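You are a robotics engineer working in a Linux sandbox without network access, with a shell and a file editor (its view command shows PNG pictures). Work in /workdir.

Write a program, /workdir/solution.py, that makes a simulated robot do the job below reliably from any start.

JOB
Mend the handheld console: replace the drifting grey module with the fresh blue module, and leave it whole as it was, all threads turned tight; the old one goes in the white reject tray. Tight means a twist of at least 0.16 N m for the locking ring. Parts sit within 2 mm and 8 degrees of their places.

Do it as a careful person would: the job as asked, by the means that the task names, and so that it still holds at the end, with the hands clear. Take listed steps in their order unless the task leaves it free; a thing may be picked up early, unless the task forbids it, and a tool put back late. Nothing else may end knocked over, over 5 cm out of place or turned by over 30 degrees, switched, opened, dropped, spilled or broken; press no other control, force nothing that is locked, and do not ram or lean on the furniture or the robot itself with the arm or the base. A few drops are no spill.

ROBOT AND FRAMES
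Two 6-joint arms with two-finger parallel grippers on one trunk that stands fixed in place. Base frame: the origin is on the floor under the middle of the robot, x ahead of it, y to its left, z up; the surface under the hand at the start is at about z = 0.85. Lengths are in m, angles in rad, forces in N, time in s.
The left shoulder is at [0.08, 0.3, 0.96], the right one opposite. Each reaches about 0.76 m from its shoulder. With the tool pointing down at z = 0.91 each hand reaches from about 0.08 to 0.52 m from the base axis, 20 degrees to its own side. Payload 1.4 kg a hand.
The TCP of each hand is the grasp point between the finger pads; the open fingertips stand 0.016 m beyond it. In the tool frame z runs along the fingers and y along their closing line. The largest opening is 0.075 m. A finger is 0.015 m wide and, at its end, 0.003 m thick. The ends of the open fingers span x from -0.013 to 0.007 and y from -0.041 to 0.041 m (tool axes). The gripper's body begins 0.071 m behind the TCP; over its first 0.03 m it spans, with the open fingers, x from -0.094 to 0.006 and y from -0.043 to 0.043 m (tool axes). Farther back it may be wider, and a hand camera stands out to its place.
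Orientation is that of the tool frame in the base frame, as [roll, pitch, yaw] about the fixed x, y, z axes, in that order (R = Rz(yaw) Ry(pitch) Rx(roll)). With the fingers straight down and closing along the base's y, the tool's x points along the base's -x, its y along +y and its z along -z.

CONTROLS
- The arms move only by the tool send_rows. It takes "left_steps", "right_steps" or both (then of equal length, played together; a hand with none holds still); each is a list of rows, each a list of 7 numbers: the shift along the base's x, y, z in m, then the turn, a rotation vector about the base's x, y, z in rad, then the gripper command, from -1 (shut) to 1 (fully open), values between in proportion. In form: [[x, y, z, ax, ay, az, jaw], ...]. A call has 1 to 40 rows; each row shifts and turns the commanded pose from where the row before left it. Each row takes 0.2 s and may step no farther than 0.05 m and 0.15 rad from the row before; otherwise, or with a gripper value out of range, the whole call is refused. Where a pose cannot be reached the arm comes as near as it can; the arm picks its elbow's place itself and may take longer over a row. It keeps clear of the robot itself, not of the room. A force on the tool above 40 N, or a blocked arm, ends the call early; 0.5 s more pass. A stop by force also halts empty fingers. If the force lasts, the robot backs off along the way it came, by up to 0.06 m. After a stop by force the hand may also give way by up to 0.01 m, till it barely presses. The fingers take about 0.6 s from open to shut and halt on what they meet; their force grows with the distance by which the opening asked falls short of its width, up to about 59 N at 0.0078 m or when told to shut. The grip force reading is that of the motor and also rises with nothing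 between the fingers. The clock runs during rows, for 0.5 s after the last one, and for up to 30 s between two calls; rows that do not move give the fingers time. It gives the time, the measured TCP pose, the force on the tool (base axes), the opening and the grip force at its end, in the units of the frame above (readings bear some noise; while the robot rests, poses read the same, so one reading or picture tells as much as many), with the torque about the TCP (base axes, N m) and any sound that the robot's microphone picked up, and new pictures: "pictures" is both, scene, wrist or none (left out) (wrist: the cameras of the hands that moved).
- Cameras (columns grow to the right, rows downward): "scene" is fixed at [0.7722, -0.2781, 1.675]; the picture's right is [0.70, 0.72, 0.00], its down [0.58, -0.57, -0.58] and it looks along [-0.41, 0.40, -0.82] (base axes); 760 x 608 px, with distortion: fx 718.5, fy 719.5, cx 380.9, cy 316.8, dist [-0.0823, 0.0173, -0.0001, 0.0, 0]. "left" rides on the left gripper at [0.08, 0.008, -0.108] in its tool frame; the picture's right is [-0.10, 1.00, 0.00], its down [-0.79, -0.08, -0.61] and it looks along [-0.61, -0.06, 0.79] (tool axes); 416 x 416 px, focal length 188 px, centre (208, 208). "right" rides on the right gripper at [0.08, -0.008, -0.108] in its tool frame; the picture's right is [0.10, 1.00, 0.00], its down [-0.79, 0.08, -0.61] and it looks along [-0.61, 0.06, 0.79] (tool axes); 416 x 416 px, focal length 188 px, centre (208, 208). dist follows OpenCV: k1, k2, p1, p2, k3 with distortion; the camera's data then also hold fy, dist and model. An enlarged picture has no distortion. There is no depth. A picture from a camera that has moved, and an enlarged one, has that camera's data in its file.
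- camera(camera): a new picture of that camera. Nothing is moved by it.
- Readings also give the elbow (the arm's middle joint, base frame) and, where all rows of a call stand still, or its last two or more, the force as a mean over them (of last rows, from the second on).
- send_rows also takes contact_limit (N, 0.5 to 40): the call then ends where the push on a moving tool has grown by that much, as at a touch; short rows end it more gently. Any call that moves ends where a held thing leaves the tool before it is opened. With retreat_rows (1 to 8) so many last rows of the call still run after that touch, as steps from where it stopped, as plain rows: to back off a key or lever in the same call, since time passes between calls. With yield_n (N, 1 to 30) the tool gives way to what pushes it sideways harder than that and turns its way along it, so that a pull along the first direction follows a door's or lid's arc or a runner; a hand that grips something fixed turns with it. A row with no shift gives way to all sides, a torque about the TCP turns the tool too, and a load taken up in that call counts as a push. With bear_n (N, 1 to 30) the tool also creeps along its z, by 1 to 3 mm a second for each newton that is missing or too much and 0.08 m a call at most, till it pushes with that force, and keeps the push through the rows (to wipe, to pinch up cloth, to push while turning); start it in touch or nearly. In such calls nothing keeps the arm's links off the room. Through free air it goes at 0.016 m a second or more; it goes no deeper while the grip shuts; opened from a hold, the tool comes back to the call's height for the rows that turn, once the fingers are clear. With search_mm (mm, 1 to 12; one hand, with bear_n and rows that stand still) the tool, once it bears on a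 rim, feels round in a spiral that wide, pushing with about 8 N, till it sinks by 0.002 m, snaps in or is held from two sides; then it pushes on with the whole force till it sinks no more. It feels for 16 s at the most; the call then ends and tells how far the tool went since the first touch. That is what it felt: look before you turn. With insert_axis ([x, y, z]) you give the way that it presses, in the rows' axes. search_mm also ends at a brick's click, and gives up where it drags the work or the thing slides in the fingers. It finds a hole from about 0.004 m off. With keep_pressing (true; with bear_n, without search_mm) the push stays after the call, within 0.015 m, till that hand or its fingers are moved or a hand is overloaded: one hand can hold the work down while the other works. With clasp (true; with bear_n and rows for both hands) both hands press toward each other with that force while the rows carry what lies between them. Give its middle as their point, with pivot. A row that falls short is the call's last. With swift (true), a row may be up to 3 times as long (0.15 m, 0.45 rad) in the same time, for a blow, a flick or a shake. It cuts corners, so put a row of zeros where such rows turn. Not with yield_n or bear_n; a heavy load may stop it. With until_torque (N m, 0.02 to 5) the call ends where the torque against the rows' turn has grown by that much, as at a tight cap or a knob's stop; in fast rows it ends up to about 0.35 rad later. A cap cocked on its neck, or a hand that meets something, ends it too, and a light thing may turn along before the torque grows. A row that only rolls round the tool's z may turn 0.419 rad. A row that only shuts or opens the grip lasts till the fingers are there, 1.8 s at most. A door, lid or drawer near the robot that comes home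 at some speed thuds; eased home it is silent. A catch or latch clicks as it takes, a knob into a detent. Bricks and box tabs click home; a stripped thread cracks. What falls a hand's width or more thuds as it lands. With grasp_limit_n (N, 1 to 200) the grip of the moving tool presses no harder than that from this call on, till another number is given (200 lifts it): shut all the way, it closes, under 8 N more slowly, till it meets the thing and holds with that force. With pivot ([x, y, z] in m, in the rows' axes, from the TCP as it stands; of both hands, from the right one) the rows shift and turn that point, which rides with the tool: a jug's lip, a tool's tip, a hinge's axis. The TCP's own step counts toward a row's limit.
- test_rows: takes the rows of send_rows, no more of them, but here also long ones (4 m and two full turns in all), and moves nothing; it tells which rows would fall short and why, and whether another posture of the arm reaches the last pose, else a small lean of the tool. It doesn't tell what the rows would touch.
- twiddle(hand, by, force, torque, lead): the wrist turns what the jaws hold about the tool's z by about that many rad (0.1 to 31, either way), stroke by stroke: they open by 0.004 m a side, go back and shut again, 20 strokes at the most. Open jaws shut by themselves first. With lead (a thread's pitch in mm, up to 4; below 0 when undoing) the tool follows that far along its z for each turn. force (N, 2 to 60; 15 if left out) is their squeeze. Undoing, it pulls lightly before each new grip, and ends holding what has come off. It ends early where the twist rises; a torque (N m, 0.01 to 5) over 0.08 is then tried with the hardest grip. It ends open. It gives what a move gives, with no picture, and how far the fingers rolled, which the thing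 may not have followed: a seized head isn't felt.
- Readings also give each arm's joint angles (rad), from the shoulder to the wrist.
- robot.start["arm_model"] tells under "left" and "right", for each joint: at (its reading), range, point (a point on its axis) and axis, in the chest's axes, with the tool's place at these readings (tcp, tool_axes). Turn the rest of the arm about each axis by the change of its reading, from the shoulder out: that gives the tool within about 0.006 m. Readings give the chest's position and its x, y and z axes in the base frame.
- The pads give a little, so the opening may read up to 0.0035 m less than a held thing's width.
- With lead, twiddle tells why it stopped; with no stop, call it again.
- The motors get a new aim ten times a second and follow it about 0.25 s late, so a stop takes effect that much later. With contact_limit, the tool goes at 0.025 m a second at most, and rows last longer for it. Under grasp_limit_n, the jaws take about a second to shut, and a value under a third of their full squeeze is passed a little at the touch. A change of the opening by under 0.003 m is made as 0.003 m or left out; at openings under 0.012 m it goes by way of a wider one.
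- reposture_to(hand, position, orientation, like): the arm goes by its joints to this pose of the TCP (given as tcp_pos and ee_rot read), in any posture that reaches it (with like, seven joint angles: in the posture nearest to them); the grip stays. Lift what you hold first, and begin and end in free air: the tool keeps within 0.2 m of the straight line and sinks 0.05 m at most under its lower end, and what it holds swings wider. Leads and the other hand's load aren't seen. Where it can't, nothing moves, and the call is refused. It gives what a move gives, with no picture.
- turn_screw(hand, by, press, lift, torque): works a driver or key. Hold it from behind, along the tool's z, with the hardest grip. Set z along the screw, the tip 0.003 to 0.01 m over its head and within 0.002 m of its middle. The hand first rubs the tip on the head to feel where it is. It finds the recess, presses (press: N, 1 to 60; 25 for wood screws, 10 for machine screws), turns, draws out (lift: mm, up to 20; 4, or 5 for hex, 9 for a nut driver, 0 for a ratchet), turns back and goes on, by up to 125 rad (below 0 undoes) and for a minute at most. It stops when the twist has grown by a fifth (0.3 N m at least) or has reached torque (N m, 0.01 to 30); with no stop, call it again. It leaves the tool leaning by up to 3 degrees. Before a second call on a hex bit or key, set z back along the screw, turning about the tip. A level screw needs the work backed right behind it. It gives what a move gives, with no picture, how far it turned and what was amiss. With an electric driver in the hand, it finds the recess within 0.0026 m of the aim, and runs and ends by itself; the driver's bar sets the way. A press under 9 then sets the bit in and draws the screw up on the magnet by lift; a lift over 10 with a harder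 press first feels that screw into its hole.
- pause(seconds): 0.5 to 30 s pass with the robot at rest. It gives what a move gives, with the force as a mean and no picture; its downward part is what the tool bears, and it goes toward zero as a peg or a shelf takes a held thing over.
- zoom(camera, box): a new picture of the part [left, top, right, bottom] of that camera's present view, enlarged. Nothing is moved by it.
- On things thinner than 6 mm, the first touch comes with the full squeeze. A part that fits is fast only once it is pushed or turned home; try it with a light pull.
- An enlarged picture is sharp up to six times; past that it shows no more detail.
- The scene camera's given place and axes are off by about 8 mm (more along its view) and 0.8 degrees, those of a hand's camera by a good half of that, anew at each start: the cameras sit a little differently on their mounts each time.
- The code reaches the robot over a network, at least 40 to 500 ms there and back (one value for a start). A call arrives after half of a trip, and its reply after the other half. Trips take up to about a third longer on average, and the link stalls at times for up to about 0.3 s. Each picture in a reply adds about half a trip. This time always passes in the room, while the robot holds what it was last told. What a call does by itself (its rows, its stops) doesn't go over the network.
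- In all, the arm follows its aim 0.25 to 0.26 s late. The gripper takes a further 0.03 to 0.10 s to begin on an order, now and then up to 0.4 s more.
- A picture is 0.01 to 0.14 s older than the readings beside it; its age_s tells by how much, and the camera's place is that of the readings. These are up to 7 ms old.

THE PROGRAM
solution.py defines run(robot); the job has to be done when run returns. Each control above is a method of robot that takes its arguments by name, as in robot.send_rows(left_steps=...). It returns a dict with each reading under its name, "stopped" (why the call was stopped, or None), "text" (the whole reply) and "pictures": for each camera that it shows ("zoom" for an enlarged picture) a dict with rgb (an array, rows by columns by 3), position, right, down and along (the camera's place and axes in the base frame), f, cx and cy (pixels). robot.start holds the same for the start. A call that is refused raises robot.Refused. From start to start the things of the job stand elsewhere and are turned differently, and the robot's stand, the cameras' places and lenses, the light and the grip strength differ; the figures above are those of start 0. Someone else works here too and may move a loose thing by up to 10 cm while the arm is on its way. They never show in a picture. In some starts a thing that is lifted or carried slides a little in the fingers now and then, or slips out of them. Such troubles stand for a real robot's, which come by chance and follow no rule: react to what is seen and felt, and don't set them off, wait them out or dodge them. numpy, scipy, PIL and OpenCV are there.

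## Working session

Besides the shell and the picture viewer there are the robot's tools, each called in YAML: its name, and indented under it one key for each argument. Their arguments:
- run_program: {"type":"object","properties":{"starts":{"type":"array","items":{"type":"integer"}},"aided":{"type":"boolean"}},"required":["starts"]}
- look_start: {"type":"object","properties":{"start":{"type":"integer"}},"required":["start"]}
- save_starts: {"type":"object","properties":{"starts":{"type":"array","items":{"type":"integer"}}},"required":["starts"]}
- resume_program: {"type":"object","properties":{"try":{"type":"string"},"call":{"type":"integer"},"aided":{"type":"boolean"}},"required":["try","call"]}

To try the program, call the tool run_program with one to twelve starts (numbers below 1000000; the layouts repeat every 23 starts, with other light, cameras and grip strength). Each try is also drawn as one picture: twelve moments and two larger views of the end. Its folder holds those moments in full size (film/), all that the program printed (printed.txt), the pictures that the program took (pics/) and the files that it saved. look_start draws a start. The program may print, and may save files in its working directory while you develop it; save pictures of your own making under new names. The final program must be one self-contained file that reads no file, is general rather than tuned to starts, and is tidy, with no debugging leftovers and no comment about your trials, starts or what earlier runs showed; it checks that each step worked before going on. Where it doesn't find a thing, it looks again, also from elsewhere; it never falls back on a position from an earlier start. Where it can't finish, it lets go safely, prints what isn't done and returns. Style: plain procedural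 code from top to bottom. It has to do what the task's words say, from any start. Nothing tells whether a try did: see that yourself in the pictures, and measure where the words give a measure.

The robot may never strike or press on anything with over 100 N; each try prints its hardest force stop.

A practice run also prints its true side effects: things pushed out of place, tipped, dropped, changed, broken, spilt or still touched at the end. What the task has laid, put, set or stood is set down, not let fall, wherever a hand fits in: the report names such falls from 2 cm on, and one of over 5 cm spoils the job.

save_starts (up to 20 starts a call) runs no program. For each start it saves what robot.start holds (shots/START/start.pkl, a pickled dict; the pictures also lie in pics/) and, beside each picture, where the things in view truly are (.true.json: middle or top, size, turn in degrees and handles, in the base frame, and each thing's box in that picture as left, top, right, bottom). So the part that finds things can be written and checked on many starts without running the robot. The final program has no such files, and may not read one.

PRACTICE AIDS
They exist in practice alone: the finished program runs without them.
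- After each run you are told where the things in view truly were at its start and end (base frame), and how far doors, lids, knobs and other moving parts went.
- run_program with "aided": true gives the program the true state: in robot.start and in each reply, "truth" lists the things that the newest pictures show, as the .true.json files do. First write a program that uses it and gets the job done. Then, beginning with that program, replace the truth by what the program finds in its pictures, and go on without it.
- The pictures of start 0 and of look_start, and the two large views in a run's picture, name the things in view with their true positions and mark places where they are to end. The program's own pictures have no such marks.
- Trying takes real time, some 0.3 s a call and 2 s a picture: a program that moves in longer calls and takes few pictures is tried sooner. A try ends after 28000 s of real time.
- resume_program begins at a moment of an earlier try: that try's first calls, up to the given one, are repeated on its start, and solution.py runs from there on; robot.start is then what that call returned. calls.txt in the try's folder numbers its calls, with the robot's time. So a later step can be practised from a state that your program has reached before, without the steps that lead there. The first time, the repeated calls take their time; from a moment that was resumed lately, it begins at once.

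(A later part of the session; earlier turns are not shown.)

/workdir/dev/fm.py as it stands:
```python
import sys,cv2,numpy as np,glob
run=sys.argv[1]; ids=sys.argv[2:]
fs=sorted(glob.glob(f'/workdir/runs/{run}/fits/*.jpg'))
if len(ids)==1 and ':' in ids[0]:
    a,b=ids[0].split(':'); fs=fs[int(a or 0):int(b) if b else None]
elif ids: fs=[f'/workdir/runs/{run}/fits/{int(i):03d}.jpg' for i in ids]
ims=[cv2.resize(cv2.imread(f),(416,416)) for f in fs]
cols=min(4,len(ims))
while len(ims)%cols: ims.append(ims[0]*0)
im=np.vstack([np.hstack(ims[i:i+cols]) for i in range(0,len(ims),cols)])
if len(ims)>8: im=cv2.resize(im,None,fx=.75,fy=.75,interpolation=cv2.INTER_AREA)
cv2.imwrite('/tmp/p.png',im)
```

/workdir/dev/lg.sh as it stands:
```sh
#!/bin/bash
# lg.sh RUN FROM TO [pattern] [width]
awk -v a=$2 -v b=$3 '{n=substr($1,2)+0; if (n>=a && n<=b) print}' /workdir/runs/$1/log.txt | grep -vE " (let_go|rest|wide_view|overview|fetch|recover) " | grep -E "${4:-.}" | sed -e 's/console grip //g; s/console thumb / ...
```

run_program:
  starts: [41,42,46,47,48,49,50,51,52,53,54,55]
  aided: true

```text
start 41: the program ran to its end; ended at 704 s after 332 calls; force stops 0; side effects: none; picture: runs/054_start41/film.png
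truly, at the start (base frame, m): fresh blue module middle [0.383, 0.072, 0.861], turned 85.0 degrees; console grip cover middle [0.47, 0.161, 0.874], turned -90.0 degrees; console thumb cap middle [0.482, 0.161, 0.887], turned -90.0 degrees; white reject tray top [0.46, -0.135, 0.854], turned -90.0 degrees; spares tray middle [0.46, 0.275, 0.853], turned -90.0 degrees; white reject tray middle [0.46, -0.135, 0.853], turned -90.0 degrees; handheld console middle [0.47, 0.07, 0.873], turned -90.0 degrees; sponge middle [0.65, 0.22, 0.866]; rubber stamp middle [0.665, 0.385, 0.889], turned -90.0 degrees; board brush middle [0.645, -0.15, 0.867], turned -10.0 degrees; repair ticket middle [0.637, 0.5, 0.85], turned -90.0 degrees; new joystick module middle [0.746, 0.21, 0.863], turned -90.0 degrees; new joystick module middle [0.746, 0.172, 0.863], turned -90.0 degrees; scrap tray middle [0.77, 0.3, 0.867], turned -90.0 degrees; worn joystick module middle [0.773, 0.283, 0.863], turned -50.0 degrees; worn joystick module middle [0.773, 0.322, 0.863], turned -90.0 degrees
truly, at the end (base frame, m): fresh blue module middle [0.478, 0.16, 0.875], turned -89.0 degrees; locking ring middle [0.478, 0.161, 0.872], turned -120.0 degrees; console grip cover middle [0.466, 0.161, 0.874], turned -89.0 degrees; console thumb cap middle [0.478, 0.161, 0.887], turned -89.0 degrees; drifting grey module middle [0.46, -0.135, 0.865], turned -90.0 degrees; white reject tray top [0.46, -0.135, 0.854], turned -90.0 degrees; spares tray middle [0.46, 0.275, 0.853], turned -90.0 degrees; white reject tray middle [0.46, -0.135, 0.853], turned -90.0 degrees; handheld console middle [0.468, 0.069, 0.873], turned -89.0 degrees; sponge middle [0.65, 0.22, 0.866]; rubber stamp middle [0.665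, 0.385, 0.889], turned -90.0 degrees; board brush middle [0.645, -0.15, 0.867], turned -10.0 degrees; new joystick module middle [0.746, 0.21, 0.863], turned -90.0 degrees; scrap tray middle [0.77, 0.3, 0.867], turned -90.0 degrees; new joystick module middle [0.746, 0.172, 0.863], turned -90.0 degrees; worn joystick module middle [0.773, 0.322, 0.863], turned -90.0 degrees
truly, parts that move: flux remover spray trigger turns from 0 (shut) to 20 (open) degrees: -0 at the start, -0 to -0 on the way, -0 at the end
clock 704 calls 332 cpu 29 []

start 42: the program ran to its end; ended at 1561 s after 884 calls; force stops 0; side effects: none; picture: runs/054_start42/film.png
truly, at the start (base frame, m): fresh blue module middle [0.406, 0.371, 0.861], turned 5.0 degrees; console grip cover middle [0.47, 0.161, 0.874], turned -90.0 degrees; console thumb cap middle [0.482, 0.161, 0.887], turned -90.0 degrees; white reject tray top [0.46, -0.135, 0.854], turned -90.0 degrees; spares tray middle [0.46, 0.275, 0.853], turned -90.0 degrees; white reject tray middle [0.46, -0.135, 0.853], turned -90.0 degrees; handheld console middle [0.47, 0.07, 0.873], turned -90.0 degrees; sponge middle [0.65, 0.22, 0.866]; rubber stamp middle [0.665, 0.385, 0.889], turned -90.0 degrees; board brush middle [0.645, -0.15, 0.867], turned -10.0 degrees; repair ticket middle [0.637, 0.5, 0.85], turned -90.0 degrees; new joystick module middle [0.746, 0.21, 0.863], turned -90.0 degrees; new joystick module middle [0.746, 0.172, 0.863], turned -90.0 degrees; scrap tray middle [0.77, 0.3, 0.867], turned -90.0 degrees; new joystick module middle [0.746, 0.134, 0.863], turned -90.0 degrees; ink pad middle [0.75, 0.495, 0.858], turned -90.0 degrees
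truly, at the end (base frame, m): fresh blue module middle [0.481, 0.16, 0.875], turned -90.0 degrees; locking ring middle [0.481, 0.161, 0.872], turned -121.0 degrees; console grip cover middle [0.469, 0.161, 0.874], turned -90.0 degrees; console thumb cap middle [0.567, 0.346, 0.858], turned -94.0 degrees; drifting grey module middle [0.462, -0.136, 0.865], turned -91.0 degrees; white reject tray top [0.46, -0.135, 0.854], turned -90.0 degrees; spares tray middle [0.46, 0.275, 0.853], turned -90.0 degrees; white reject tray middle [0.46, -0.135, 0.853], turned -90.0 degrees; handheld console middle [0.469, 0.07, 0.873], turned -90.0 degrees; sponge middle [0.65, 0.22, 0.866]; rubber stamp middle [0.665, 0.385, 0.889], turned -90.0 degrees; board brush middle [0.645, -0.15, 0.867], turned -10.0 degrees; repair ticket middle [0.637, 0.5, 0.85], turned -90.0 degrees; new joystick module middle [0.746, 0.21, 0.863], turned -90.0 degrees; new joystick module middle [0.746, 0.172, 0.863], turned -90.0 degrees; scrap tray middle [0.77, 0.3, 0.867], turned -90.0 degrees
truly, parts that move: flux remover spray trigger turns from 0 (shut) to 20 (open) degrees: -0 at the start, -0 to -0 on the way, -0 at the end
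Stopped because no way was found to move the thumb cap. Not done: put on the thumb cap
clock 1561 calls 884 cpu 356 ['the thumb cap was not where it should be@309', 'the thumb cap was not found@393', 'no way was found to move the thumb cap@474', 'no way was found to move the thumb cap@558', 'no way was found to move the thumb cap@639', 'no way was found to move the thumb cap@721', 'no way was found to move the thumb cap@801', 'no way was found to move the thumb cap@880']

start 46: the program ran to its end; ended at 705 s after 330 calls; force stops 0; side effects: none; picture: runs/054_start46/film.png
truly, at the start (base frame, m): fresh blue module middle [0.521, 0.292, 0.861], turned 77.0 degrees; console grip cover middle [0.42, 0.111, 0.874], turned -90.0 degrees; console thumb cap middle [0.432, 0.111, 0.887], turned -90.0 degrees; white reject tray top [0.41, -0.185, 0.854], turned -90.0 degrees; spares tray middle [0.41, 0.225, 0.853], turned -90.0 degrees; white reject tray middle [0.41, -0.185, 0.853], turned -90.0 degrees; rubber stamp middle [0.615, 0.335, 0.889], turned -90.0 degrees; board brush middle [0.595, -0.2, 0.867], turned -10.0 degrees; sponge middle [0.6, 0.17, 0.866]; repair ticket middle [0.587, 0.45, 0.85], turned -90.0 degrees; handheld console middle [0.42, 0.02, 0.873], turned -90.0 degrees; ink pad middle [0.7, 0.445, 0.858], turned -90.0 degrees; flux-stained main board middle [0.613, -0.05, 0.854], turned -90.0 degrees; scrap tray middle [0.72, 0.25, 0.867], turned -90.0 degrees; worn joystick module middle [0.723, 0.272, 0.863], turned -90.0 degrees; new joystick module middle [0.696, 0.16, 0.863], turned -90.0 degrees
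truly, at the end (base frame, m): fresh blue module middle [0.429, 0.111, 0.875], turned -89.0 degrees; locking ring middle [0.429, 0.112, 0.872], turned -116.0 degrees; console grip cover middle [0.417, 0.112, 0.874], turned -89.0 degrees; console thumb cap middle [0.429, 0.112, 0.887], turned -78.0 degrees; drifting grey module middle [0.411, -0.185, 0.865], turned -89.0 degrees; white reject tray top [0.41, -0.185, 0.854], turned -90.0 degrees; spares tray middle [0.41, 0.225, 0.853], turned -90.0 degrees; white reject tray middle [0.41, -0.185, 0.853], turned -90.0 degrees; rubber stamp middle [0.615, 0.335, 0.889], turned -90.0 degrees; board brush middle [0.595, -0.2, 0.867], turned -10.0 degrees; repair ticket middle [0.587, 0.45, 0.85], turned -90.0 degrees; sponge middle [0.6, 0.17, 0.866]; handheld console middle [0.418, 0.021, 0.873], turned -89.0 degrees; ink pad middle [0.7, 0.445, 0.858], turned -90.0 degrees; scrap tray middle [0.72, 0.25, 0.867], turned -90.0 degrees; worn joystick module middle [0.723, 0.272, 0.863], turned -90.0 degrees
clock 705 calls 330 cpu 30 []

start 47: the program ran to its end; ended at 609 s after 341 calls; force stops 0; side effects: none; picture: runs/054_start47/film.png
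truly, at the start (base frame, m): fresh blue module middle [0.372, 0.084, 0.861], turned 9.0 degrees; console grip cover middle [0.47, 0.111, 0.874], turned -90.0 degrees; console thumb cap middle [0.482, 0.111, 0.887], turned -90.0 degrees; white reject tray top [0.46, -0.185, 0.854], turned -90.0 degrees; spares tray middle [0.46, 0.225, 0.853], turned -90.0 degrees; white reject tray middle [0.46, -0.185, 0.853], turned -90.0 degrees; board brush middle [0.645, -0.2, 0.867], turned -10.0 degrees; rubber stamp middle [0.665, 0.335, 0.889], turned -90.0 degrees; repair ticket middle [0.637, 0.45, 0.85], turned -90.0 degrees; sponge middle [0.65, 0.17, 0.866]; handheld console middle [0.47, 0.02, 0.873], turned -90.0 degrees; flux-stained main board middle [0.663, -0.05, 0.854], turned -90.0 degrees; ink pad middle [0.75, 0.445, 0.858], turned -90.0 degrees; scrap tray middle [0.77, 0.25, 0.867], turned -90.0 degrees; worn joystick module middle [0.773, 0.272, 0.863], turned -90.0 degrees; new joystick module middle [0.746, 0.16, 0.863], turned -90.0 degrees
truly, at the end (base frame, m): fresh blue module middle [0.479, 0.112, 0.875], turned -89.0 degrees; locking ring middle [0.479, 0.113, 0.872], turned -122.0 degrees; console grip cover middle [0.467, 0.113, 0.874], turned -89.0 degrees; console thumb cap middle [0.479, 0.113, 0.887], turned -101.0 degrees; drifting grey module middle [0.459, -0.185, 0.865], turned -90.0 degrees; white reject tray top [0.46, -0.185, 0.854], turned -90.0 degrees; spares tray middle [0.46, 0.225, 0.853], turned -90.0 degrees; white reject tray middle [0.46, -0.185, 0.853], turned -90.0 degrees; rubber stamp middle [0.665, 0.335, 0.889], turned -90.0 degrees; board brush middle [0.645, -0.2, 0.867], turned -10.0 degrees; repair ticket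 middle [0.637, 0.45, 0.85], turned -90.0 degrees; sponge middle [0.65, 0.17, 0.866]; handheld console middle [0.468, 0.022, 0.873], turned -89.0 degrees; ink pad middle [0.75, 0.445, 0.858], turned -90.0 degrees; flux-stained main board middle [0.663, -0.05, 0.854], turned -90.0 degrees; scrap tray middle [0.77, 0.25, 0.867], turned -90.0 degrees
clock 609 calls 341 cpu 29 []

start 48: the program ran to its end; ended at 639 s after 345 calls; force stops 0; side effects: none; picture: runs/054_start48/film.png
truly, at the start (base frame, m): fresh blue module middle [0.445, 0.32, 0.861], turned 119.0 degrees; console grip cover middle [0.47, 0.111, 0.874], turned -90.0 degrees; console thumb cap middle [0.482, 0.111, 0.887], turned -90.0 degrees; white reject tray top [0.46, -0.185, 0.854], turned -90.0 degrees; spares tray middle [0.46, 0.225, 0.853], turned -90.0 degrees; white reject tray middle [0.46, -0.185, 0.853], turned -90.0 degrees; board brush middle [0.645, -0.2, 0.867], turned -10.0 degrees; repair ticket middle [0.637, 0.45, 0.85], turned -90.0 degrees; sponge middle [0.65, 0.17, 0.866]; handheld console middle [0.47, 0.02, 0.873], turned -90.0 degrees; flux-stained main board middle [0.663, -0.05, 0.854], turned -90.0 degrees; ink pad middle [0.75, 0.445, 0.858], turned -90.0 degrees; new joystick module middle [0.746, 0.16, 0.863], turned -90.0 degrees; scrap tray middle [0.77, 0.25, 0.867], turned -90.0 degrees; new joystick module middle [0.746, 0.122, 0.863], turned -90.0 degrees; board tray middle [0.705, -0.05, 0.856], turned -90.0 degrees
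truly, at the end (base frame, m): fresh blue module middle [0.48, 0.111, 0.875], turned -90.0 degrees; locking ring middle [0.48, 0.112, 0.872], turned -121.0 degrees; console grip cover middle [0.468, 0.112, 0.874], turned -89.0 degrees; console thumb cap middle [0.48, 0.112, 0.887], turned -90.0 degrees; drifting grey module middle [0.46, -0.186, 0.865], turned -89.0 degrees; white reject tray top [0.46, -0.185, 0.854], turned -90.0 degrees; spares tray middle [0.46, 0.225, 0.853], turned -90.0 degrees; white reject tray middle [0.46, -0.185, 0.853], turned -90.0 degrees; rubber stamp middle [0.665, 0.335, 0.889], turned -90.0 degrees; board brush middle [0.645, -0.2, 0.867], turned -10.0 degrees; repair ticket middle [0.637, 0.45, 0.85], turned -90.0 degrees; handheld console middle [0.468, 0.021, 0.873], turned -90.0 degrees; sponge middle [0.65, 0.17, 0.866]; ink pad middle [0.75, 0.445, 0.858], turned -90.0 degrees; flux-stained main board middle [0.663, -0.05, 0.854], turned -90.0 degrees; scrap tray middle [0.77, 0.25, 0.867], turned -90.0 degrees
clock 639 calls 345 cpu 31 ['the grey module was not where it should be@136']

start 49: the program ran to its end; ended at 598 s after 338 calls; force stops 0; side effects: none; picture: runs/054_start49/film.png
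truly, at the start (base frame, m): fresh blue module middle [0.513, 0.059, 0.861], turned -11.0 degrees; console grip cover middle [0.42, 0.161, 0.874], turned -90.0 degrees; console thumb cap middle [0.432, 0.161, 0.887], turned -90.0 degrees; white reject tray top [0.41, -0.135, 0.854], turned -90.0 degrees; spares tray middle [0.41, 0.275, 0.853], turned -90.0 degrees; white reject tray middle [0.41, -0.135, 0.853], turned -90.0 degrees; sponge middle [0.6, 0.22, 0.866]; rubber stamp middle [0.615, 0.385, 0.889], turned -90.0 degrees; board brush middle [0.595, -0.15, 0.867], turned -10.0 degrees; handheld console middle [0.42, 0.07, 0.873], turned -90.0 degrees; repair ticket middle [0.587, 0.5, 0.85], turned -90.0 degrees; new joystick module middle [0.696, 0.21, 0.863], turned -90.0 degrees; scrap tray middle [0.72, 0.3, 0.867], turned -90.0 degrees; new joystick module middle [0.696, 0.172, 0.863], turned -90.0 degrees; new joystick module middle [0.696, 0.134, 0.863], turned -90.0 degrees; ink pad middle [0.7, 0.495, 0.858], turned -90.0 degrees
truly, at the end (base frame, m): fresh blue module middle [0.43, 0.161, 0.875], turned -89.0 degrees; locking ring middle [0.43, 0.162, 0.872], turned -36.0 degrees; console grip cover middle [0.418, 0.162, 0.874], turned -90.0 degrees; console thumb cap middle [0.43, 0.162, 0.887], turned -100.0 degrees; drifting grey module middle [0.41, -0.136, 0.865], turned -90.0 degrees; white reject tray top [0.41, -0.135, 0.854], turned -90.0 degrees; spares tray middle [0.41, 0.275, 0.853], turned -90.0 degrees; white reject tray middle [0.41, -0.135, 0.853], turned -90.0 degrees; sponge middle [0.6, 0.22, 0.866]; handheld console middle [0.419, 0.071, 0.873], turned -89.0 degrees; board brush middle [0.595, -0.15, 0.867], turned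 -10.0 degrees; repair ticket middle [0.587, 0.5, 0.85], turned -90.0 degrees; new joystick module middle [0.696, 0.21, 0.863], turned -90.0 degrees; scrap tray middle [0.72, 0.3, 0.867], turned -90.0 degrees; worn joystick module middle [0.723, 0.322, 0.863], turned -90.0 degrees; worn joystick module middle [0.723, 0.283, 0.863], turned -50.0 degrees
clock 598 calls 338 cpu 28 []

start 50: the program ran to its end; ended at 652 s after 334 calls; force stops 0; side effects: none; picture: runs/054_start50/film.png
truly, at the start (base frame, m): fresh blue module middle [0.559, 0.213, 0.861], turned 93.0 degrees; console grip cover middle [0.47, 0.211, 0.874], turned -90.0 degrees; console thumb cap middle [0.482, 0.211, 0.887], turned -90.0 degrees; white reject tray top [0.46, -0.085, 0.854], turned -90.0 degrees; spares tray middle [0.46, 0.325, 0.853], turned -90.0 degrees; handheld console middle [0.47, 0.12, 0.873], turned -90.0 degrees; white reject tray middle [0.46, -0.085, 0.853], turned -90.0 degrees; sponge middle [0.65, 0.27, 0.866]; rubber stamp middle [0.665, 0.435, 0.889], turned -90.0 degrees; board brush middle [0.645, -0.1, 0.867], turned -10.0 degrees; repair ticket middle [0.637, 0.55, 0.85], turned -90.0 degrees; new joystick module middle [0.746, 0.26, 0.863], turned -90.0 degrees; new joystick module middle [0.746, 0.222, 0.863], turned -90.0 degrees; flux-stained main board middle [0.663, 0.05, 0.854], turned -90.0 degrees; new joystick module middle [0.746, 0.184, 0.863], turned -90.0 degrees; scrap tray middle [0.77, 0.35, 0.867], turned -90.0 degrees
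truly, at the end (base frame, m): fresh blue module middle [0.478, 0.209, 0.875], turned -89.0 degrees; locking ring middle [0.478, 0.21, 0.872], turned -33.0 degrees; console grip cover middle [0.466, 0.21, 0.874], turned -90.0 degrees; console thumb cap middle [0.478, 0.21, 0.887], turned -79.0 degrees; drifting grey module middle [0.462, -0.084, 0.865], turned -90.0 degrees; white reject tray top [0.46, -0.085, 0.854], turned -90.0 degrees; spares tray middle [0.46, 0.325, 0.853], turned -90.0 degrees; handheld console middle [0.468, 0.119, 0.873], turned -89.0 degrees; white reject tray middle [0.46, -0.085, 0.853], turned -90.0 degrees; sponge middle [0.65, 0.27, 0.866]; rubber stamp middle [0.665, 0.435, 0.889], turned -90.0 degrees; board brush middle [0.645, -0.1, 0.867], turned -10.0 degrees; repair ticket middle [0.637, 0.55, 0.85], turned -90.0 degrees; new joystick module middle [0.746, 0.26, 0.863], turned -90.0 degrees; new joystick module middle [0.746, 0.222, 0.863], turned -90.0 degrees; flux-stained main board middle [0.663, 0.05, 0.854], turned -90.0 degrees
truly, parts that move: tweezers leg turns from 0 (shut) to 4 (open) degrees: -0 at the start, -0 to -0 on the way, -0 at the end
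clock 652 calls 334 cpu 32 []

start 51: the program ran to its end; ended at 610 s after 323 calls; force stops 0; side effects: none; picture: runs/054_start51/film.png
truly, at the start (base frame, m): fresh blue module middle [0.453, 0.316, 0.861], turned -101.0 degrees; console grip cover middle [0.42, 0.111, 0.874], turned -90.0 degrees; console thumb cap middle [0.432, 0.111, 0.887], turned -90.0 degrees; white reject tray top [0.41, -0.185, 0.854], turned -90.0 degrees; spares tray middle [0.41, 0.225, 0.853], turned -90.0 degrees; white reject tray middle [0.41, -0.185, 0.853], turned -90.0 degrees; rubber stamp middle [0.615, 0.335, 0.889], turned -90.0 degrees; board brush middle [0.595, -0.2, 0.867], turned -10.0 degrees; sponge middle [0.6, 0.17, 0.866]; repair ticket middle [0.587, 0.45, 0.85], turned -90.0 degrees; handheld console middle [0.42, 0.02, 0.873], turned -90.0 degrees; ink pad middle [0.7, 0.445, 0.858], turned -90.0 degrees; flux-stained main board middle [0.613, -0.05, 0.854], turned -90.0 degrees; scrap tray middle [0.72, 0.25, 0.867], turned -90.0 degrees; worn joystick module middle [0.723, 0.272, 0.863], turned -90.0 degrees; new joystick module middle [0.696, 0.16, 0.863], turned -90.0 degrees
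truly, at the end (base frame, m): fresh blue module middle [0.43, 0.111, 0.875], turned -89.0 degrees; locking ring middle [0.43, 0.112, 0.872], turned -38.0 degrees; console grip cover middle [0.418, 0.112, 0.874], turned -90.0 degrees; console thumb cap middle [0.43, 0.112, 0.887], turned -90.0 degrees; drifting grey module middle [0.411, -0.186, 0.865], turned -90.0 degrees; white reject tray top [0.41, -0.185, 0.854], turned -90.0 degrees; spares tray middle [0.41, 0.225, 0.853], turned -90.0 degrees; white reject tray middle [0.41, -0.185, 0.853], turned -90.0 degrees; rubber stamp middle [0.615, 0.335, 0.889], turned -90.0 degrees; board brush middle [0.595, -0.2, 0.867], turned -10.0 degrees; repair ticket middle [0.587, 0.45, 0.85], turned -90.0 degrees; sponge middle [0.6, 0.17, 0.866]; handheld console middle [0.419, 0.021, 0.873], turned -90.0 degrees; ink pad middle [0.7, 0.445, 0.858], turned -90.0 degrees; worn joystick module middle [0.723, 0.272, 0.863], turned -90.0 degrees; scrap tray middle [0.72, 0.25, 0.867], turned -90.0 degrees
clock 610 calls 323 cpu 27 []

start 52: the program ran to its end; ended at 633 s after 336 calls; force stops 0; side effects: none; picture: runs/054_start52/film.png
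truly, at the start (base frame, m): fresh blue module middle [0.373, 0.086, 0.861], turned -174.0 degrees; console grip cover middle [0.47, 0.111, 0.874], turned -90.0 degrees; console thumb cap middle [0.482, 0.111, 0.887], turned -90.0 degrees; white reject tray top [0.46, -0.185, 0.854], turned -90.0 degrees; spares tray middle [0.46, 0.225, 0.853], turned -90.0 degrees; white reject tray middle [0.46, -0.185, 0.853], turned -90.0 degrees; board brush middle [0.645, -0.2, 0.867], turned -10.0 degrees; rubber stamp middle [0.665, 0.335, 0.889], turned -90.0 degrees; sponge middle [0.65, 0.17, 0.866]; repair ticket middle [0.637, 0.45, 0.85], turned -90.0 degrees; handheld console middle [0.47, 0.02, 0.873], turned -90.0 degrees; flux-stained main board middle [0.663, -0.05, 0.854], turned -90.0 degrees; ink pad middle [0.75, 0.445, 0.858], turned -90.0 degrees; new joystick module middle [0.746, 0.16, 0.863], turned -90.0 degrees; scrap tray middle [0.77, 0.25, 0.867], turned -90.0 degrees; new joystick module middle [0.746, 0.122, 0.863], turned -90.0 degrees
truly, at the end (base frame, m): fresh blue module middle [0.478, 0.11, 0.875], turned -89.0 degrees; locking ring middle [0.478, 0.111, 0.872], turned -30.0 degrees; console grip cover middle [0.466, 0.111, 0.874], turned -89.0 degrees; console thumb cap middle [0.478, 0.111, 0.887], turned -98.0 degrees; drifting grey module middle [0.46, -0.185, 0.865], turned -89.0 degrees; white reject tray top [0.46, -0.185, 0.854], turned -90.0 degrees; spares tray middle [0.46, 0.225, 0.853], turned -90.0 degrees; white reject tray middle [0.46, -0.185, 0.853], turned -90.0 degrees; board brush middle [0.645, -0.2, 0.867], turned -10.0 degrees; rubber stamp middle [0.665, 0.335, 0.889], turned -90.0 degrees; repair ticket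 middle [0.637, 0.45, 0.85], turned -90.0 degrees; sponge middle [0.65, 0.17, 0.866]; handheld console middle [0.468, 0.02, 0.873], turned -89.0 degrees; flux-stained main board middle [0.663, -0.05, 0.854], turned -90.0 degrees; ink pad middle [0.75, 0.445, 0.858], turned -90.0 degrees; scrap tray middle [0.77, 0.25, 0.867], turned -90.0 degrees
clock 633 calls 336 cpu 27 []

start 53: the program ran to its end; ended at 608 s after 315 calls; force stops 0; side effects: none; picture: runs/054_start53/film.png
truly, at the start (base frame, m): fresh blue module middle [0.461, 0.326, 0.861], turned -71.0 degrees; console grip cover middle [0.47, 0.111, 0.874], turned -90.0 degrees; console thumb cap middle [0.482, 0.111, 0.887], turned -90.0 degrees; white reject tray top [0.46, -0.185, 0.854], turned -90.0 degrees; spares tray middle [0.46, 0.225, 0.853], turned -90.0 degrees; white reject tray middle [0.46, -0.185, 0.853], turned -90.0 degrees; board brush middle [0.645, -0.2, 0.867], turned -10.0 degrees; rubber stamp middle [0.665, 0.335, 0.889], turned -90.0 degrees; sponge middle [0.65, 0.17, 0.866]; repair ticket middle [0.637, 0.45, 0.85], turned -90.0 degrees; handheld console middle [0.47, 0.02, 0.873], turned -90.0 degrees; flux-stained main board middle [0.663, -0.05, 0.854], turned -90.0 degrees; ink pad middle [0.75, 0.445, 0.858], turned -90.0 degrees; new joystick module middle [0.746, 0.16, 0.863], turned -90.0 degrees; scrap tray middle [0.77, 0.25, 0.867], turned -90.0 degrees; worn joystick module middle [0.773, 0.272, 0.863], turned -90.0 degrees
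truly, at the end (base frame, m): fresh blue module middle [0.48, 0.11, 0.875], turned -90.0 degrees; locking ring middle [0.48, 0.111, 0.872], turned -116.0 degrees; console grip cover middle [0.468, 0.111, 0.874], turned -90.0 degrees; console thumb cap middle [0.48, 0.111, 0.887], turned -100.0 degrees; drifting grey module middle [0.461, -0.184, 0.865], turned -89.0 degrees; white reject tray top [0.46, -0.185, 0.854], turned -90.0 degrees; spares tray middle [0.46, 0.225, 0.853], turned -90.0 degrees; white reject tray middle [0.46, -0.185, 0.853], turned -90.0 degrees; rubber stamp middle [0.665, 0.335, 0.889], turned -90.0 degrees; board brush middle [0.645, -0.2, 0.867], turned -10.0 degrees; repair ticket middle [0.637, 0.45, 0.85], turned -90.0 degrees; sponge middle [0.65, 0.17, 0.866]; handheld console middle [0.469, 0.02, 0.873], turned -90.0 degrees; ink pad middle [0.75, 0.445, 0.858], turned -90.0 degrees; flux-stained main board middle [0.663, -0.05, 0.854], turned -90.0 degrees; scrap tray middle [0.77, 0.25, 0.867], turned -90.0 degrees
clock 608 calls 315 cpu 27 []

start 54: the program ran to its end; ended at 599 s after 336 calls; force stops 0; side effects: none; picture: runs/054_start54/film.png
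truly, at the start (base frame, m): fresh blue module middle [0.509, 0.207, 0.861], turned -55.0 degrees; console grip cover middle [0.42, 0.211, 0.874], turned -90.0 degrees; console thumb cap middle [0.432, 0.211, 0.887], turned -90.0 degrees; white reject tray top [0.41, -0.085, 0.854], turned -90.0 degrees; spares tray middle [0.41, 0.325, 0.853], turned -90.0 degrees; handheld console middle [0.42, 0.12, 0.873], turned -90.0 degrees; sponge middle [0.6, 0.27, 0.866]; white reject tray middle [0.41, -0.085, 0.853], turned -90.0 degrees; rubber stamp middle [0.615, 0.435, 0.889], turned -90.0 degrees; board brush middle [0.595, -0.1, 0.867], turned -10.0 degrees; repair ticket middle [0.587, 0.55, 0.85], turned -90.0 degrees; flux-stained main board middle [0.613, 0.05, 0.854], turned -90.0 degrees; parts tray middle [0.72, 0.22, 0.861], turned -90.0 degrees; board tray middle [0.655, 0.05, 0.856], turned -90.0 degrees; tweezers middle [0.641, -0.568, 0.853], turned -90.0 degrees; new thumb cap middle [0.742, 0.184, 0.861], turned -90.0 degrees
truly, at the end (base frame, m): fresh blue module middle [0.431, 0.21, 0.875], turned -90.0 degrees; locking ring middle [0.431, 0.211, 0.872], turned -41.0 degrees; console grip cover middle [0.419, 0.211, 0.874], turned -90.0 degrees; console thumb cap middle [0.431, 0.211, 0.887], turned -101.0 degrees; drifting grey module middle [0.41, -0.085, 0.865], turned -90.0 degrees; white reject tray top [0.41, -0.085, 0.854], turned -90.0 degrees; spares tray middle [0.41, 0.325, 0.853], turned -90.0 degrees; handheld console middle [0.419, 0.12, 0.873], turned -90.0 degrees; sponge middle [0.6, 0.27, 0.866]; white reject tray middle [0.41, -0.085, 0.853], turned -90.0 degrees; board brush middle [0.595, -0.1, 0.867], turned -10.0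 degrees; repair ticket middle [0.587, 0.55, 0.85], turned -90.0 degrees; new joystick module middle [0.696, 0.26, 0.863], turned -90.0 degrees; new joystick module middle [0.696, 0.222, 0.863], turned -90.0 degrees; scrap tray middle [0.72, 0.35, 0.867], turned -90.0 degrees; new joystick module middle [0.696, 0.184, 0.863], turned -90.0 degrees
truly, parts that move: tweezers leg turns from 0 (shut) to 4 (open) degrees: -0 at the start, -0 to -0 on the way, -0 at the end
clock 599 calls 336 cpu 27 []

start 55: the program ran to its end; ended at 634 s after 337 calls; force stops 0; side effects: none; picture: runs/054_start55/film.png
truly, at the start (base frame, m): fresh blue module middle [0.508, 0.242, 0.861], turned 58.0 degrees; console grip cover middle [0.42, 0.061, 0.874], turned -90.0 degrees; console thumb cap middle [0.432, 0.061, 0.887], turned -90.0 degrees; white reject tray top [0.41, -0.235, 0.854], turned -90.0 degrees; white reject tray middle [0.41, -0.235, 0.853], turned -90.0 degrees; spares tray middle [0.41, 0.175, 0.853], turned -90.0 degrees; board brush middle [0.595, -0.25, 0.867], turned -10.0 degrees; rubber stamp middle [0.615, 0.285, 0.889], turned -90.0 degrees; handheld console middle [0.42, -0.03, 0.873], turned -90.0 degrees; sponge middle [0.6, 0.12, 0.866]; flux-stained main board middle [0.613, -0.1, 0.854], turned -90.0 degrees; board tray middle [0.655, -0.1, 0.856], turned -90.0 degrees; worn joystick module middle [0.723, 0.222, 0.863], turned -90.0 degrees; scrap tray middle [0.72, 0.2, 0.867], turned -90.0 degrees; worn joystick module middle [0.723, 0.183, 0.863], turned -50.0 degrees; new joystick module middle [0.696, 0.11, 0.863], turned -90.0 degrees
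truly, at the end (base frame, m): fresh blue module middle [0.429, 0.06, 0.875], turned -90.0 degrees; locking ring middle [0.429, 0.061, 0.872], turned -25.0 degrees; console grip cover middle [0.417, 0.061, 0.874], turned -90.0 degrees; console thumb cap middle [0.429, 0.061, 0.887], turned -101.0 degrees; drifting grey module middle [0.411, -0.234, 0.865], turned -89.0 degrees; white reject tray top [0.41, -0.235, 0.854], turned -90.0 degrees; white reject tray middle [0.41, -0.235, 0.853], turned -90.0 degrees; spares tray middle [0.41, 0.175, 0.853], turned -90.0 degrees; board brush middle [0.595, -0.25, 0.867], turned -10.0 degrees; repair ticket middle [0.587, 0.4, 0.85], turned -90.0 degrees; rubber stamp middle [0.615, 0.285, 0.889], turned -90.0 degrees; handheld console middle [0.418, -0.03, 0.873], turned -89.0 degrees; sponge middle [0.6, 0.12, 0.866]; flux-stained main board middle [0.613, -0.1, 0.854], turned -90.0 degrees; ink pad middle [0.7, 0.395, 0.858], turned -90.0 degrees; board tray middle [0.655, -0.1, 0.856], turned -90.0 degrees
clock 634 calls 337 cpu 28 []
```

```bash
cd /workdir; dev/lg.sh 054_start42 40 52 "note_place|set_down|see_in" 200; dev/lg.sh 054_start42 290 480 "STEP|TROUBLE|note_place|>>|hints thumb|q=0.[6-9]" 330 | head -30; grep -o "console thumb cap \[[^;]*" runs/054_start42/log.txt | uniq -c | head -30
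```

```text
[44 102] see_in_hand True l pads [493.4 377.4 877.4] w 18.9 F -1.0 part (492.6 376.4 863.5 | -0.2 -1.9 0.2) hold (1.2 0.9 13.8 | 0.1 -11.9 0.2) | cap [492, 365, 871] y-90.0 t1; used thumb cap [828, -1
[48 109] note_place thumb cap (492.6 379.3 851.6 | 0.6 -0.7 1.4) | cap [491, 367, 859] y-90.0 t0; used thumb cap [828, -10, 859] y-90.0 t0(old)
[48 109] set_down (494.7 379.6 850.0 | 0.0 0.0 0.5)
[295 621] fit#46 gripcover q=0.93 (489.8 171.5 896.4 | -0.1 -0.3 1.0) d(-0.1 0.0 0.1 | 0.0 0.1 0.0)
[296 621] fit#47 shape9 q=0.98 (487.5 170.3 865.4 | 0.1 -0.2 0.5) d(0.5 0.6 -0.6 | 0.1 -0.2 -0.3)
[300 633] fit#48 gripcover q=0.95 (488.0 170.4 895.8 | -0.1 0.1 0.6) d(-0.1 -0.0 -0.1 | 0.1 0.4 -0.0)
[304 646] >> None heard: snap
[307 652] ==== STEP 10 put on the thumb cap | blue module [481, 160, 875] y-90.0 t0(old); cover [469, 162, 906] y-90.0 t0(old); cap [567, 346, 858] y-94.0 t64(old); console [469, 70, 873] y-90.0 t0(old); locking ring [481, 161, 872] y-121.0 t0(old); grey module [462, -136, 865] y-91.0 t0(old); used thumb cap [828, -10, 859] y-90
[309 657] !! TROUBLE in locate : the thumb cap was not where it should be | blue module [481, 160, 875] y-90.0 t0; cover [469, 161, 874] y-90.0 t0; cap [567, 346, 858] y-94.0 t64; console [469, 70, 873] y-90.0 t0; locking ring [481, 161, 872] y-121.0 t0; grey module [462, -136, 865] y-91.0 t0; used thumb cap [828, -10, 859] y-90
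[314 667] hints thumb cap [[0.606, 0.22, 0.86], [0.594, 0.266, 0.86], [0.42, 0.336, 0.86], [0.576, 0.362, 0.86], [0.612, 0.452, 0.86]]
[324 686] hints thumb cap [[0.328, -0.104, 0.86], [0.612, -0.058, 0.86], [0.612, -0.036, 0.86], [0.61, 0.056, 0.86], [0.61, 0.088, 0.86], [0.59, 0.256, 0.86], [0.566, 0.342, 0.86]]
[332 694] hints thumb cap [[0.614, -0.1, 0.86], [0.606, -0.05, 0.86], [0.606, -0.026, 0.86], [0.604, 0.072, 0.86], [0.466, 0.204, 0.86], [0.594, 0.24, 0.86], [0.57, 0.354, 0.86], [0.422, 0.496, 0.86]]
[340 703] hints thumb cap [[0.616, -0.056, 0.86], [0.616, -0.034, 0.86], [0.614, 0.058, 0.86], [0.614, 0.096, 0.86], [0.604, 0.254, 0.86], [0.568, 0.346, 0.86]]
[348 711] hints thumb cap [[0.606, -0.074, 0.86], [0.45, -0.046, 0.86], [0.604, -0.042, 0.86], [0.558, 0.33, 0.86], [0.59, 0.428, 0.86]]
[356 722] hints thumb cap [[0.6, -0.138, 0.86], [0.612, -0.076, 0.86], [0.486, -0.046, 0.86], [0.612, -0.038, 0.86], [0.61, 0.05, 0.86], [0.594, 0.24, 0.86], [0.568, 0.334, 0.86]]
[364 730] hints thumb cap [[0.618, 0.11, 0.86], [0.472, 0.206, 0.86], [0.608, 0.214, 0.86], [0.598, 0.264, 0.86], [0.576, 0.362, 0.86]]
[371 738] hints thumb cap [[0.324, -0.478, 0.86], [0.32, -0.138, 0.86], [0.618, -0.096, 0.86], [0.596, -0.074, 0.86], [0.474, -0.06, 0.86], [0.442, -0.054, 0.86], [0.592, 0.04, 0.86], [0.6, 0.066, 0.86]]
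[379 747] hints thumb cap [[0.312, -0.098, 0.86], [0.28, -0.064, 0.86], [0.284, -0.038, 0.86], [0.606, 0.064, 0.86], [0.564, 0.346, 0.86]]
[387 758] hints thumb cap [[0.596, -0.134, 0.86], [0.292, 0.02, 0.86], [0.306, 0.056, 0.86], [0.604, 0.056, 0.86], [0.418, 0.242, 0.86], [0.256, 0.254, 0.86], [0.27, 0.31, 0.86], [0.29, 0.356, 0.86], [0.306, 0.426, 0.86]]
[393 758] !! TROUBLE in search : the thumb cap was not found | blue module [481, 160, 875] y-90.0 t0; cover [469, 161, 874] y-90.0 t0; cap [567, 346, 858] y-94.0 t64; console [469, 70, 873] y-90.0 t0; locking ring [481, 161, 872] y-121.0 t0; grey module [462, -136, 865] y-91.0 t0; used thumb cap [828, -10, 859] y-90.0 t0(old); 
[398 772] hints thumb cap [[0.616, 0.112, 0.86], [0.606, 0.216, 0.86], [0.42, 0.338, 0.86], [0.576, 0.362, 0.86], [0.612, 0.452, 0.86]]
[405 780] hints thumb cap [[0.326, -0.104, 0.86], [0.618, -0.072, 0.86], [0.612, -0.038, 0.86], [0.61, 0.064, 0.86], [0.61, 0.092, 0.86], [0.592, 0.248, 0.86], [0.566, 0.342, 0.86]]
[413 789] hints thumb cap [[0.614, -0.102, 0.86], [0.606, -0.05, 0.86], [0.608, -0.022, 0.86], [0.606, 0.07, 0.86], [0.468, 0.204, 0.86], [0.588, 0.262, 0.86], [0.572, 0.352, 0.86], [0.422, 0.494, 0.86]]
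[421 797] hints thumb cap [[0.614, -0.036, 0.86], [0.614, 0.056, 0.86], [0.614, 0.094, 0.86], [0.604, 0.254, 0.86], [0.57, 0.346, 0.86]]
[428 804] hints thumb cap [[0.602, -0.134, 0.86], [0.606, -0.052, 0.86], [0.452, -0.046, 0.86], [0.56, 0.332, 0.86], [0.592, 0.424, 0.86]]
[436 815] hints thumb cap [[0.602, -0.134, 0.86], [0.612, -0.076, 0.86], [0.486, -0.046, 0.86], [0.612, -0.038, 0.86], [0.61, 0.05, 0.86], [0.594, 0.238, 0.86], [0.566, 0.332, 0.86]]
[444 823] hints thumb cap [[0.618, 0.066, 0.86], [0.618, 0.11, 0.86], [0.608, 0.214, 0.86], [0.596, 0.27, 0.86], [0.576, 0.362, 0.86]]
[451 831] hints thumb cap [[0.326, -0.482, 0.86], [0.32, -0.14, 0.86], [0.596, -0.084, 0.86], [0.594, -0.058, 0.86], [0.444, -0.054, 0.86], [0.592, 0.032, 0.86], [0.6, 0.064, 0.86]]
[455 831] rec#148 thumbcap q=0.63 (608.2 -28.3 849.9 | 0.2 -0.1 0.1) d(14.2 29.7 -0.1 | 0.2 -0.1 0.1)
[459 840] hints thumb cap [[0.296, -0.07, 0.86], [0.288, -0.04, 0.86], [0.606, 0.07, 0.86], [0.564, 0.346, 0.86]]
[466 850] hints thumb cap [[0.59, -0.136, 0.86], [0.306, 0.054, 0.86], [0.602, 0.056, 0.86], [0.416, 0.238, 0.86], [0.256, 0.252, 0.86], [0.264, 0.294, 0.86], [0.306, 0.43, 0.86]]
[472 850] note_place thumb cap (608.2 -28.3 849.9 | 0.2 -0.1 0.1) | cap [567, 346, 858] y-94.0 t64; used thumb cap [828, -10, 859] y-90.0 t0(old)
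[474 858] !! TROUBLE in move_over : no way was found to move the thumb cap | blue module [481, 160, 875] y-90.0 t0; cover [469, 161, 874] y-90.0 t0; cap [567, 346, 858] y-94.0 t64; console [469, 70, 873] y-90.0 t0; locking ring [481, 161, 872] y-121.0 t0; grey module [462, -136, 865] y-91.0 t0; used thumb cap [828, -10, 859] y-9
      3 console thumb cap [482, 161, 887] y-90.0 t0
      1 console thumb cap [492, 365, 871] y-90.0 t1
     13 console thumb cap [491, 367, 859] y-90.0 t0
      1 console thumb cap [491, 367, 859] y-90.0 t0(old)
      1 console thumb cap [491, 367, 859] y-90.0 t0
      1 console thumb cap [491, 367, 859] y-90.0 t0(old)
      1 console thumb cap [491, 367, 859] y-90.0 t0
      1 console thumb cap [491, 367, 859] y-90.0 t0(old)
      2 console thumb cap [567, 346, 858] y-94.0 t64
      1 console thumb cap [567, 346, 858] y-94.0 t64(old)
     14 console thumb cap [567, 346, 858] y-94.0 t64
      1 console thumb cap [567, 346, 858] y-94.0 t64(old)
```

```bash
cd /workdir; grep -n "console thumb cap \[\(491\|567\)" runs/054_start42/log.txt | sed -e 's/|.*console thumb cap/| cap/' | cut -c1-120 | awk 'NR>12 && NR<24'; n=$(grep -n "thumb cap \[567" runs/054_start42/log.txt | head -1 | sed 's/.*:\[\([0-9]*\) .*/\1/'); dev/lg.sh 054_start42 150 235 "move |travel|carry|note_place|take_hold|STEP|>>" 170 | head -60
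```

```text
214:[170 386] look_at_console (487.6 170.1 864.1 | cap [491, 367, 859] y-90.0 t0; handheld console [469, 70, 873] y-90.0
220:[176 405] ==== STEP 7 put on the locking ring | cap [491, 367, 859] y-90.0 t0(old); handheld console [469, 70, 873] 
236:[186 424] look_at_console (486.4 170.3 864.0 | cap [491, 367, 859] y-90.0 t0; handheld console [469, 70, 873] y-89.0
240:[190 438] ==== STEP 8 tighten the locking ring | cap [491, 367, 859] y-90.0 t0(old); handheld console [469, 70, 873]
244:[192 441] look_at_console (487.0 169.7 866.0 | cap [491, 367, 859] y-90.0 t0; handheld console [469, 70, 873] y-90.0
320:[286 602] ==== STEP 9 put on the grip cover | cap [491, 367, 859] y-90.0 t0(old); handheld console [469, 70, 873] y-
336:[296 621] look_at_console (487.5 170.3 865.4 | cap [567, 346, 858] y-94.0 t64; handheld console [469, 70, 873] y-90.
344:[301 633] look_at_console (487.9 169.4 864.9 | cap [567, 346, 858] y-94.0 t64; handheld console [469, 70, 873] y-90.
350:[307 652] ==== STEP 10 put on the thumb cap | cap [567, 346, 858] y-94.0 t64(old); handheld console [469, 70, 873] y
353:[309 657] !! TROUBLE in locate : the thumb cap was not where it should be | cap [567, 346, 858] y-94.0 t64; handheld
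462:[393 758] !! TROUBLE in search : the thumb cap was not found | cap [567, 346, 858] y-94.0 t64; handheld console [469
[151 348] note_place grey module (469.8 -126.1 853.2 | 0.1 -0.1 0.2) | blue module [406, 371, 861] y5.0 t0; grey module [462, -136, 865] y-91.0 t0
[151 348] ==== STEP 6 put on the blue module | blue module [406, 371, 861] y5.0 t0; cover [474, 477, 860] y-90.0 t0; cap [491, 367, 859] y-90.0 t0; console [469, 70, 873]
[153 352] travel l pads [387.7 370.7 982.7] w 74.8 F -0.1 err (1.0 -0.5 -2.2 | -0.2 0.4 -0.2)
[155 352] note_place blue module (407.5 381.6 852.0 | 0.0 -0.6 95.9) | blue module [406, 371, 861] y5.0 t0; grey module [462, -136, 865] y-91.0 t0
[156 360] travel l pads [406.8 382.8 906.9] w 74.8 F -1.5 err (-0.7 1.2 -0.1 | 0.1 0.4 0.3)
[157 360] note_place blue module (408.4 381.2 851.2 | -0.0 -0.4 96.1) | blue module [406, 371, 861] y5.0 t0; grey module [462, -136, 865] y-91.0 t0
[159 364] move l pads [407.8 382.8 867. ] w 40.7 F -0.6 err (-0.6 1.6 0.8 | 0.0 0.2 -0.1)
[160 366] take_hold l pads [407.7 382.5 867.2] w 17.6 F 1.0
[161 367] move l pads [407.5 382.2 882.2] w 17.6 F -0.9 err (-0.3 -0.3 -0.1 | 0.1 -0.1 -0.1)
[163 374] carry l pads [490.4 170.9 910.5] w 17.6 F -0.7 part (488.7 170.9 894.2 | -0.3 0.1 1.0) err (0.9 1.0 0.2 | -0.3 0.1 0.2)
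[164 378] travel r pads [476.1 53.2 917.6] w 0.0 F -0.2 err (-1.4 -0.5 -0.5 | -0.1 -0.0 -0.0)
[166 381] move r pads [478.8 53. 894. ] w 0.0 F -1.3 err (1.3 -0.7 0.9 | 0.0 -0.3 -0.2)
[171 390] move l pads [489.4 168.7 892.6] w 17.6 F 0.3 err (-0.7 -0.1 -0.3 | 0.1 0.3 -0.3)
[173 399] >> None heard: snap
[176 405] ==== STEP 7 put on the locking ring | blue module [484, 161, 904] y-89.0 t0(old); cover [474, 477, 860] y-90.0 t0(old); cap [491, 367, 859] y-90.0 t0(old); cons
[177 411] travel l pads [383.7 437.4 902.7] w 74.8 F -2.3 err (-0.8 -0.5 -1.7 | -0.2 0.2 -0.2)
[178 411] note_place locking ring (384.6 438.1 850.8 | 0.5 0.7 -2.0) | locking ring [383, 428, 858] y-33.0 t0
[180 415] move l pads [384.8 438.8 863.9] w 63.6 F -0.7 err (0.2 0.7 -0.4 | -0.3 0.0 0.2)
[181 417] take_hold l pads [384.9 438.5 863.8] w 44.3 F -0.4
[182 418] move l pads [384.6 437.9 879.4] w 44.3 F -0.8 err (-0.2 -0.6 0.6 | 0.0 -0.1 -0.0)
[184 424] carry l pads [488.8 171.8 906.6] w 44.3 F -1.7 part (488.2 170.8 893.8 | 0.1 0.1 1.0) err (0.7 0.7 -0.3 | 0.1 0.1 0.1)
[187 428] move l pads [484. 171.4 889.6] w 44.3 F 0.8 err (-0.1 0.2 1.0 | 0.1 -0.0 0.2)
[190 438] ==== STEP 8 tighten the locking ring | blue module [480, 160, 875] y-89.0 t0(old); cover [474, 477, 860] y-90.0 t0(old); cap [491, 367, 859] y-90.0 t0(old); con
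[191 441] travel l pads [487. 170. 917.1] w 75.0 F -2.1 err (0.6 -0.3 -0.4 | 0.1 0.1 0.2)
[193 444] move l pads [487.5 170.6 879.7] w 64.0 F -1.1 err (0.6 0.9 0.2 | 0.1 0.3 -0.1)
[194 446] take_hold l pads [487.3 170.5 879.7] w 44.3 F -0.1
```

```bash
cd /workdir; dev/lg.sh 054_start42 286 309 "." 210; grep -n "cap \[\(491\|567\)" runs/054_start42/log.txt | wc -l; sed -n '286,297p' runs/054_start42/calls.txt | cut -c1-150; ls runs/054_start42/fits | sed -n '43,47p'; python3 dev/fm.py 054_start42 44 45 46 47
```

```text
[286 602] ==== STEP 9 put on the grip cover | blue module [480, 160, 875] y-89.0 t0(old); cover [474, 477, 860] y-90.0 t0(old); cap [491, 367, 859] y-90.0 t0(old); console [469, 70, 873] y-90.0 t0(old); locking
[287 607] travel l pads [475.7 488. 905.3] w 75.0 F -1.3 err (0.2 -2.2 0.1 | -0.3 0.2 -0.3)
[288 607] rec#44 gripcover q=1.00 (487.7 489.9 851.2 | 0.9 0.1 0.4) d(0.2 -0.4 0.1 | 0.9 0.1 -0.1)
[288 607] note_place grip cover (487.7 489.9 851.2 | 0.9 0.1 0.4) | cover [474, 477, 860] y-90.0 t0
[288 607] locate grip cover True (487.7 489.9 851.2 | 0.0 0.0 0.4) | cover [474, 477, 860] y-90.0 t0
[290 612] move l pads [475.4 489. 865.6] w 75.0 F -1.0 err (-0.4 -0.8 0.4 | -0.1 -0.0 -0.1)
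[291 614] take_hold l pads [475.5 489.5 866. ] w 52.9 F 0.5
[292 615] move l pads [474.7 488.7 879.3] w 52.9 F -0.7 err (-0.8 -0.7 -1.7 | -0.1 0.2 -0.0)
[293 615] fit#45 gripcover q=1.00 (486.9 488.1 864.9 | 1.1 0.2 0.7) d(0.2 -0.7 -0.4 | 1.3 0.1 0.5)
[293 615] see_in_hand True l pads [474.7 488.7 879.3] w 52.9 F -0.7 part (486.9 488.1 864.9 | 1.1 0.2 0.7) hold (-12.2 1.1 14.3 | -1.3 -14.1 -0.1) | cover [474, 476, 874] y-90.0 t0
[294 621] carry l pads [477.5 172.4 910.6] w 52.9 F 0.8 part (489.8 171.5 896.4 | -0.1 -0.4 1.0) err (2.8 1.8 0.4 | -0.1 -0.4 0.2)
[294 621] hold_console r pads [475.6 50.7 869.9] w 0.0 F 15.5
[295 621] fit#46 gripcover q=0.93 (489.8 171.5 896.4 | -0.1 -0.3 1.0) d(-0.1 0.0 0.1 | 0.0 0.1 0.0)
[295 621] see_in_hand True l pads [477.5 172.4 910.6] w 52.9 F 0.8 part (489.8 171.5 896.4 | -0.1 -0.3 1.0) hold (-12.2 1.1 14.3 | -1.4 -14.2 -0.2) | cover [471, 162, 907] y-90.0 t0
[296 621] fit#47 shape9 q=0.98 (487.5 170.3 865.4 | 0.1 -0.2 0.5) d(0.5 0.6 -0.6 | 0.1 -0.2 -0.3)
[296 621] look_at_console (487.5 170.3 865.4 | 0.0 0.0 0.5) cover [471, 162, 907] y-90.0 t0; cap [567, 346, 858] y-94.0 t64; console [469, 70, 873] y-90.0 t0
[297 625] move l pads [471.5 175.6 892.2] w 52.9 F 1.9 err (-1.3 1.5 -0.6 | 0.2 0.2 -0.3)
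[298 631] slide_in h 2.8 rel (6.1 -0.6 2.8 | -0.4 -1.1 0.3)
[299 633] carry l pads [475.8 171.4 910.1] w 52.9 F 0.5 part (488.1 170.4 895.9 | -0.2 -0.2 0.7) err (0.5 0.1 0.4 | -0.2 -0.2 0.2)
[299 633] hold_console r pads [475.6 50.7 869.9] w 0.0 F 15.5
[300 633] fit#48 gripcover q=0.95 (488.0 170.4 895.8 | -0.1 0.1 0.6) d(-0.1 -0.0 -0.1 | 0.1 0.4 -0.0)
[300 633] see_in_hand True l pads [475.8 171.4 910.1] w 52.9 F 0.5 part (488.0 170.4 895.8 | -0.1 0.1 0.6) hold (-12.2 1.1 14.3 | -1.4 -14.6 -0.1) | cover [469, 162, 906] y-90.0 t0
[301 633] fit#49 shape9 q=1.00 (487.9 169.4 864.9 | 0.1 -0.2 0.3) d(0.4 -0.9 -0.5 | 0.1 -0.2 -0.2)
[301 633] look_at_console (487.9 169.4 864.9 | 0.0 0.0 0.3) cover [469, 162, 906] y-90.0 t0; cap [567, 346, 858] y-94.0 t64; console [469, 70, 873] y-90.0 t0
[302 636] move l pads [473.1 173.6 890.8] w 52.9 F -0.6 err (-0.0 0.2 -1.5 | 0.2 0.2 -0.2)
[303 643] slide_in h 0.2 rel (-0.4 1.3 0.2 | 0.0 0.2 0.2)
[304 646] >> None heard: snap
[305 649] push_home True h -1.1
[307 652] ==== STEP 10 put on the thumb cap | blue module [481, 160, 875] y-90.0 t0(old); cover [469, 162, 906] y-90.0 t0(old); cap [567, 346, 858] y-94.0 t64(old); console [469, 70, 873] y-90.0 t0(old); lockin
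[308 657] travel l pads [492.7 378.6 907. ] w 72.9 F 0.8 err (0.1 -0.7 -0.1 | 0.0 -0.2 -0.1)
[309 657] rec#50 thumbcap q=0.11 (483.6 388.2 851.6 | -0.0 -0.0 0.8) d(-9.0 8.9 -0.0 | -0.0 -0.0 0.6)
[309 657] !! TROUBLE in locate : the thumb cap was not where it should be | blue module [481, 160, 875] y-90.0 t0; cover [469, 161, 874] y-90.0 t0; cap [567, 346, 858] y-94.0 t64; console [469, 70, 873] y-90.0 
36
286 601.5 s send_rows
287 606.9 s send_rows
288 607.3 s zoom
289 609.0 s send_rows
290 611.5 s send_rows
291 613.6 s send_rows
292 615.1 s send_rows
293 615.5 s zoom
294 621.4 s send_rows
295 621.8 s zoom
296 622.5 s zoom
297 624.7 s send_rows
043.jpg
044.jpg
045.jpg
046.jpg
047.jpg
```

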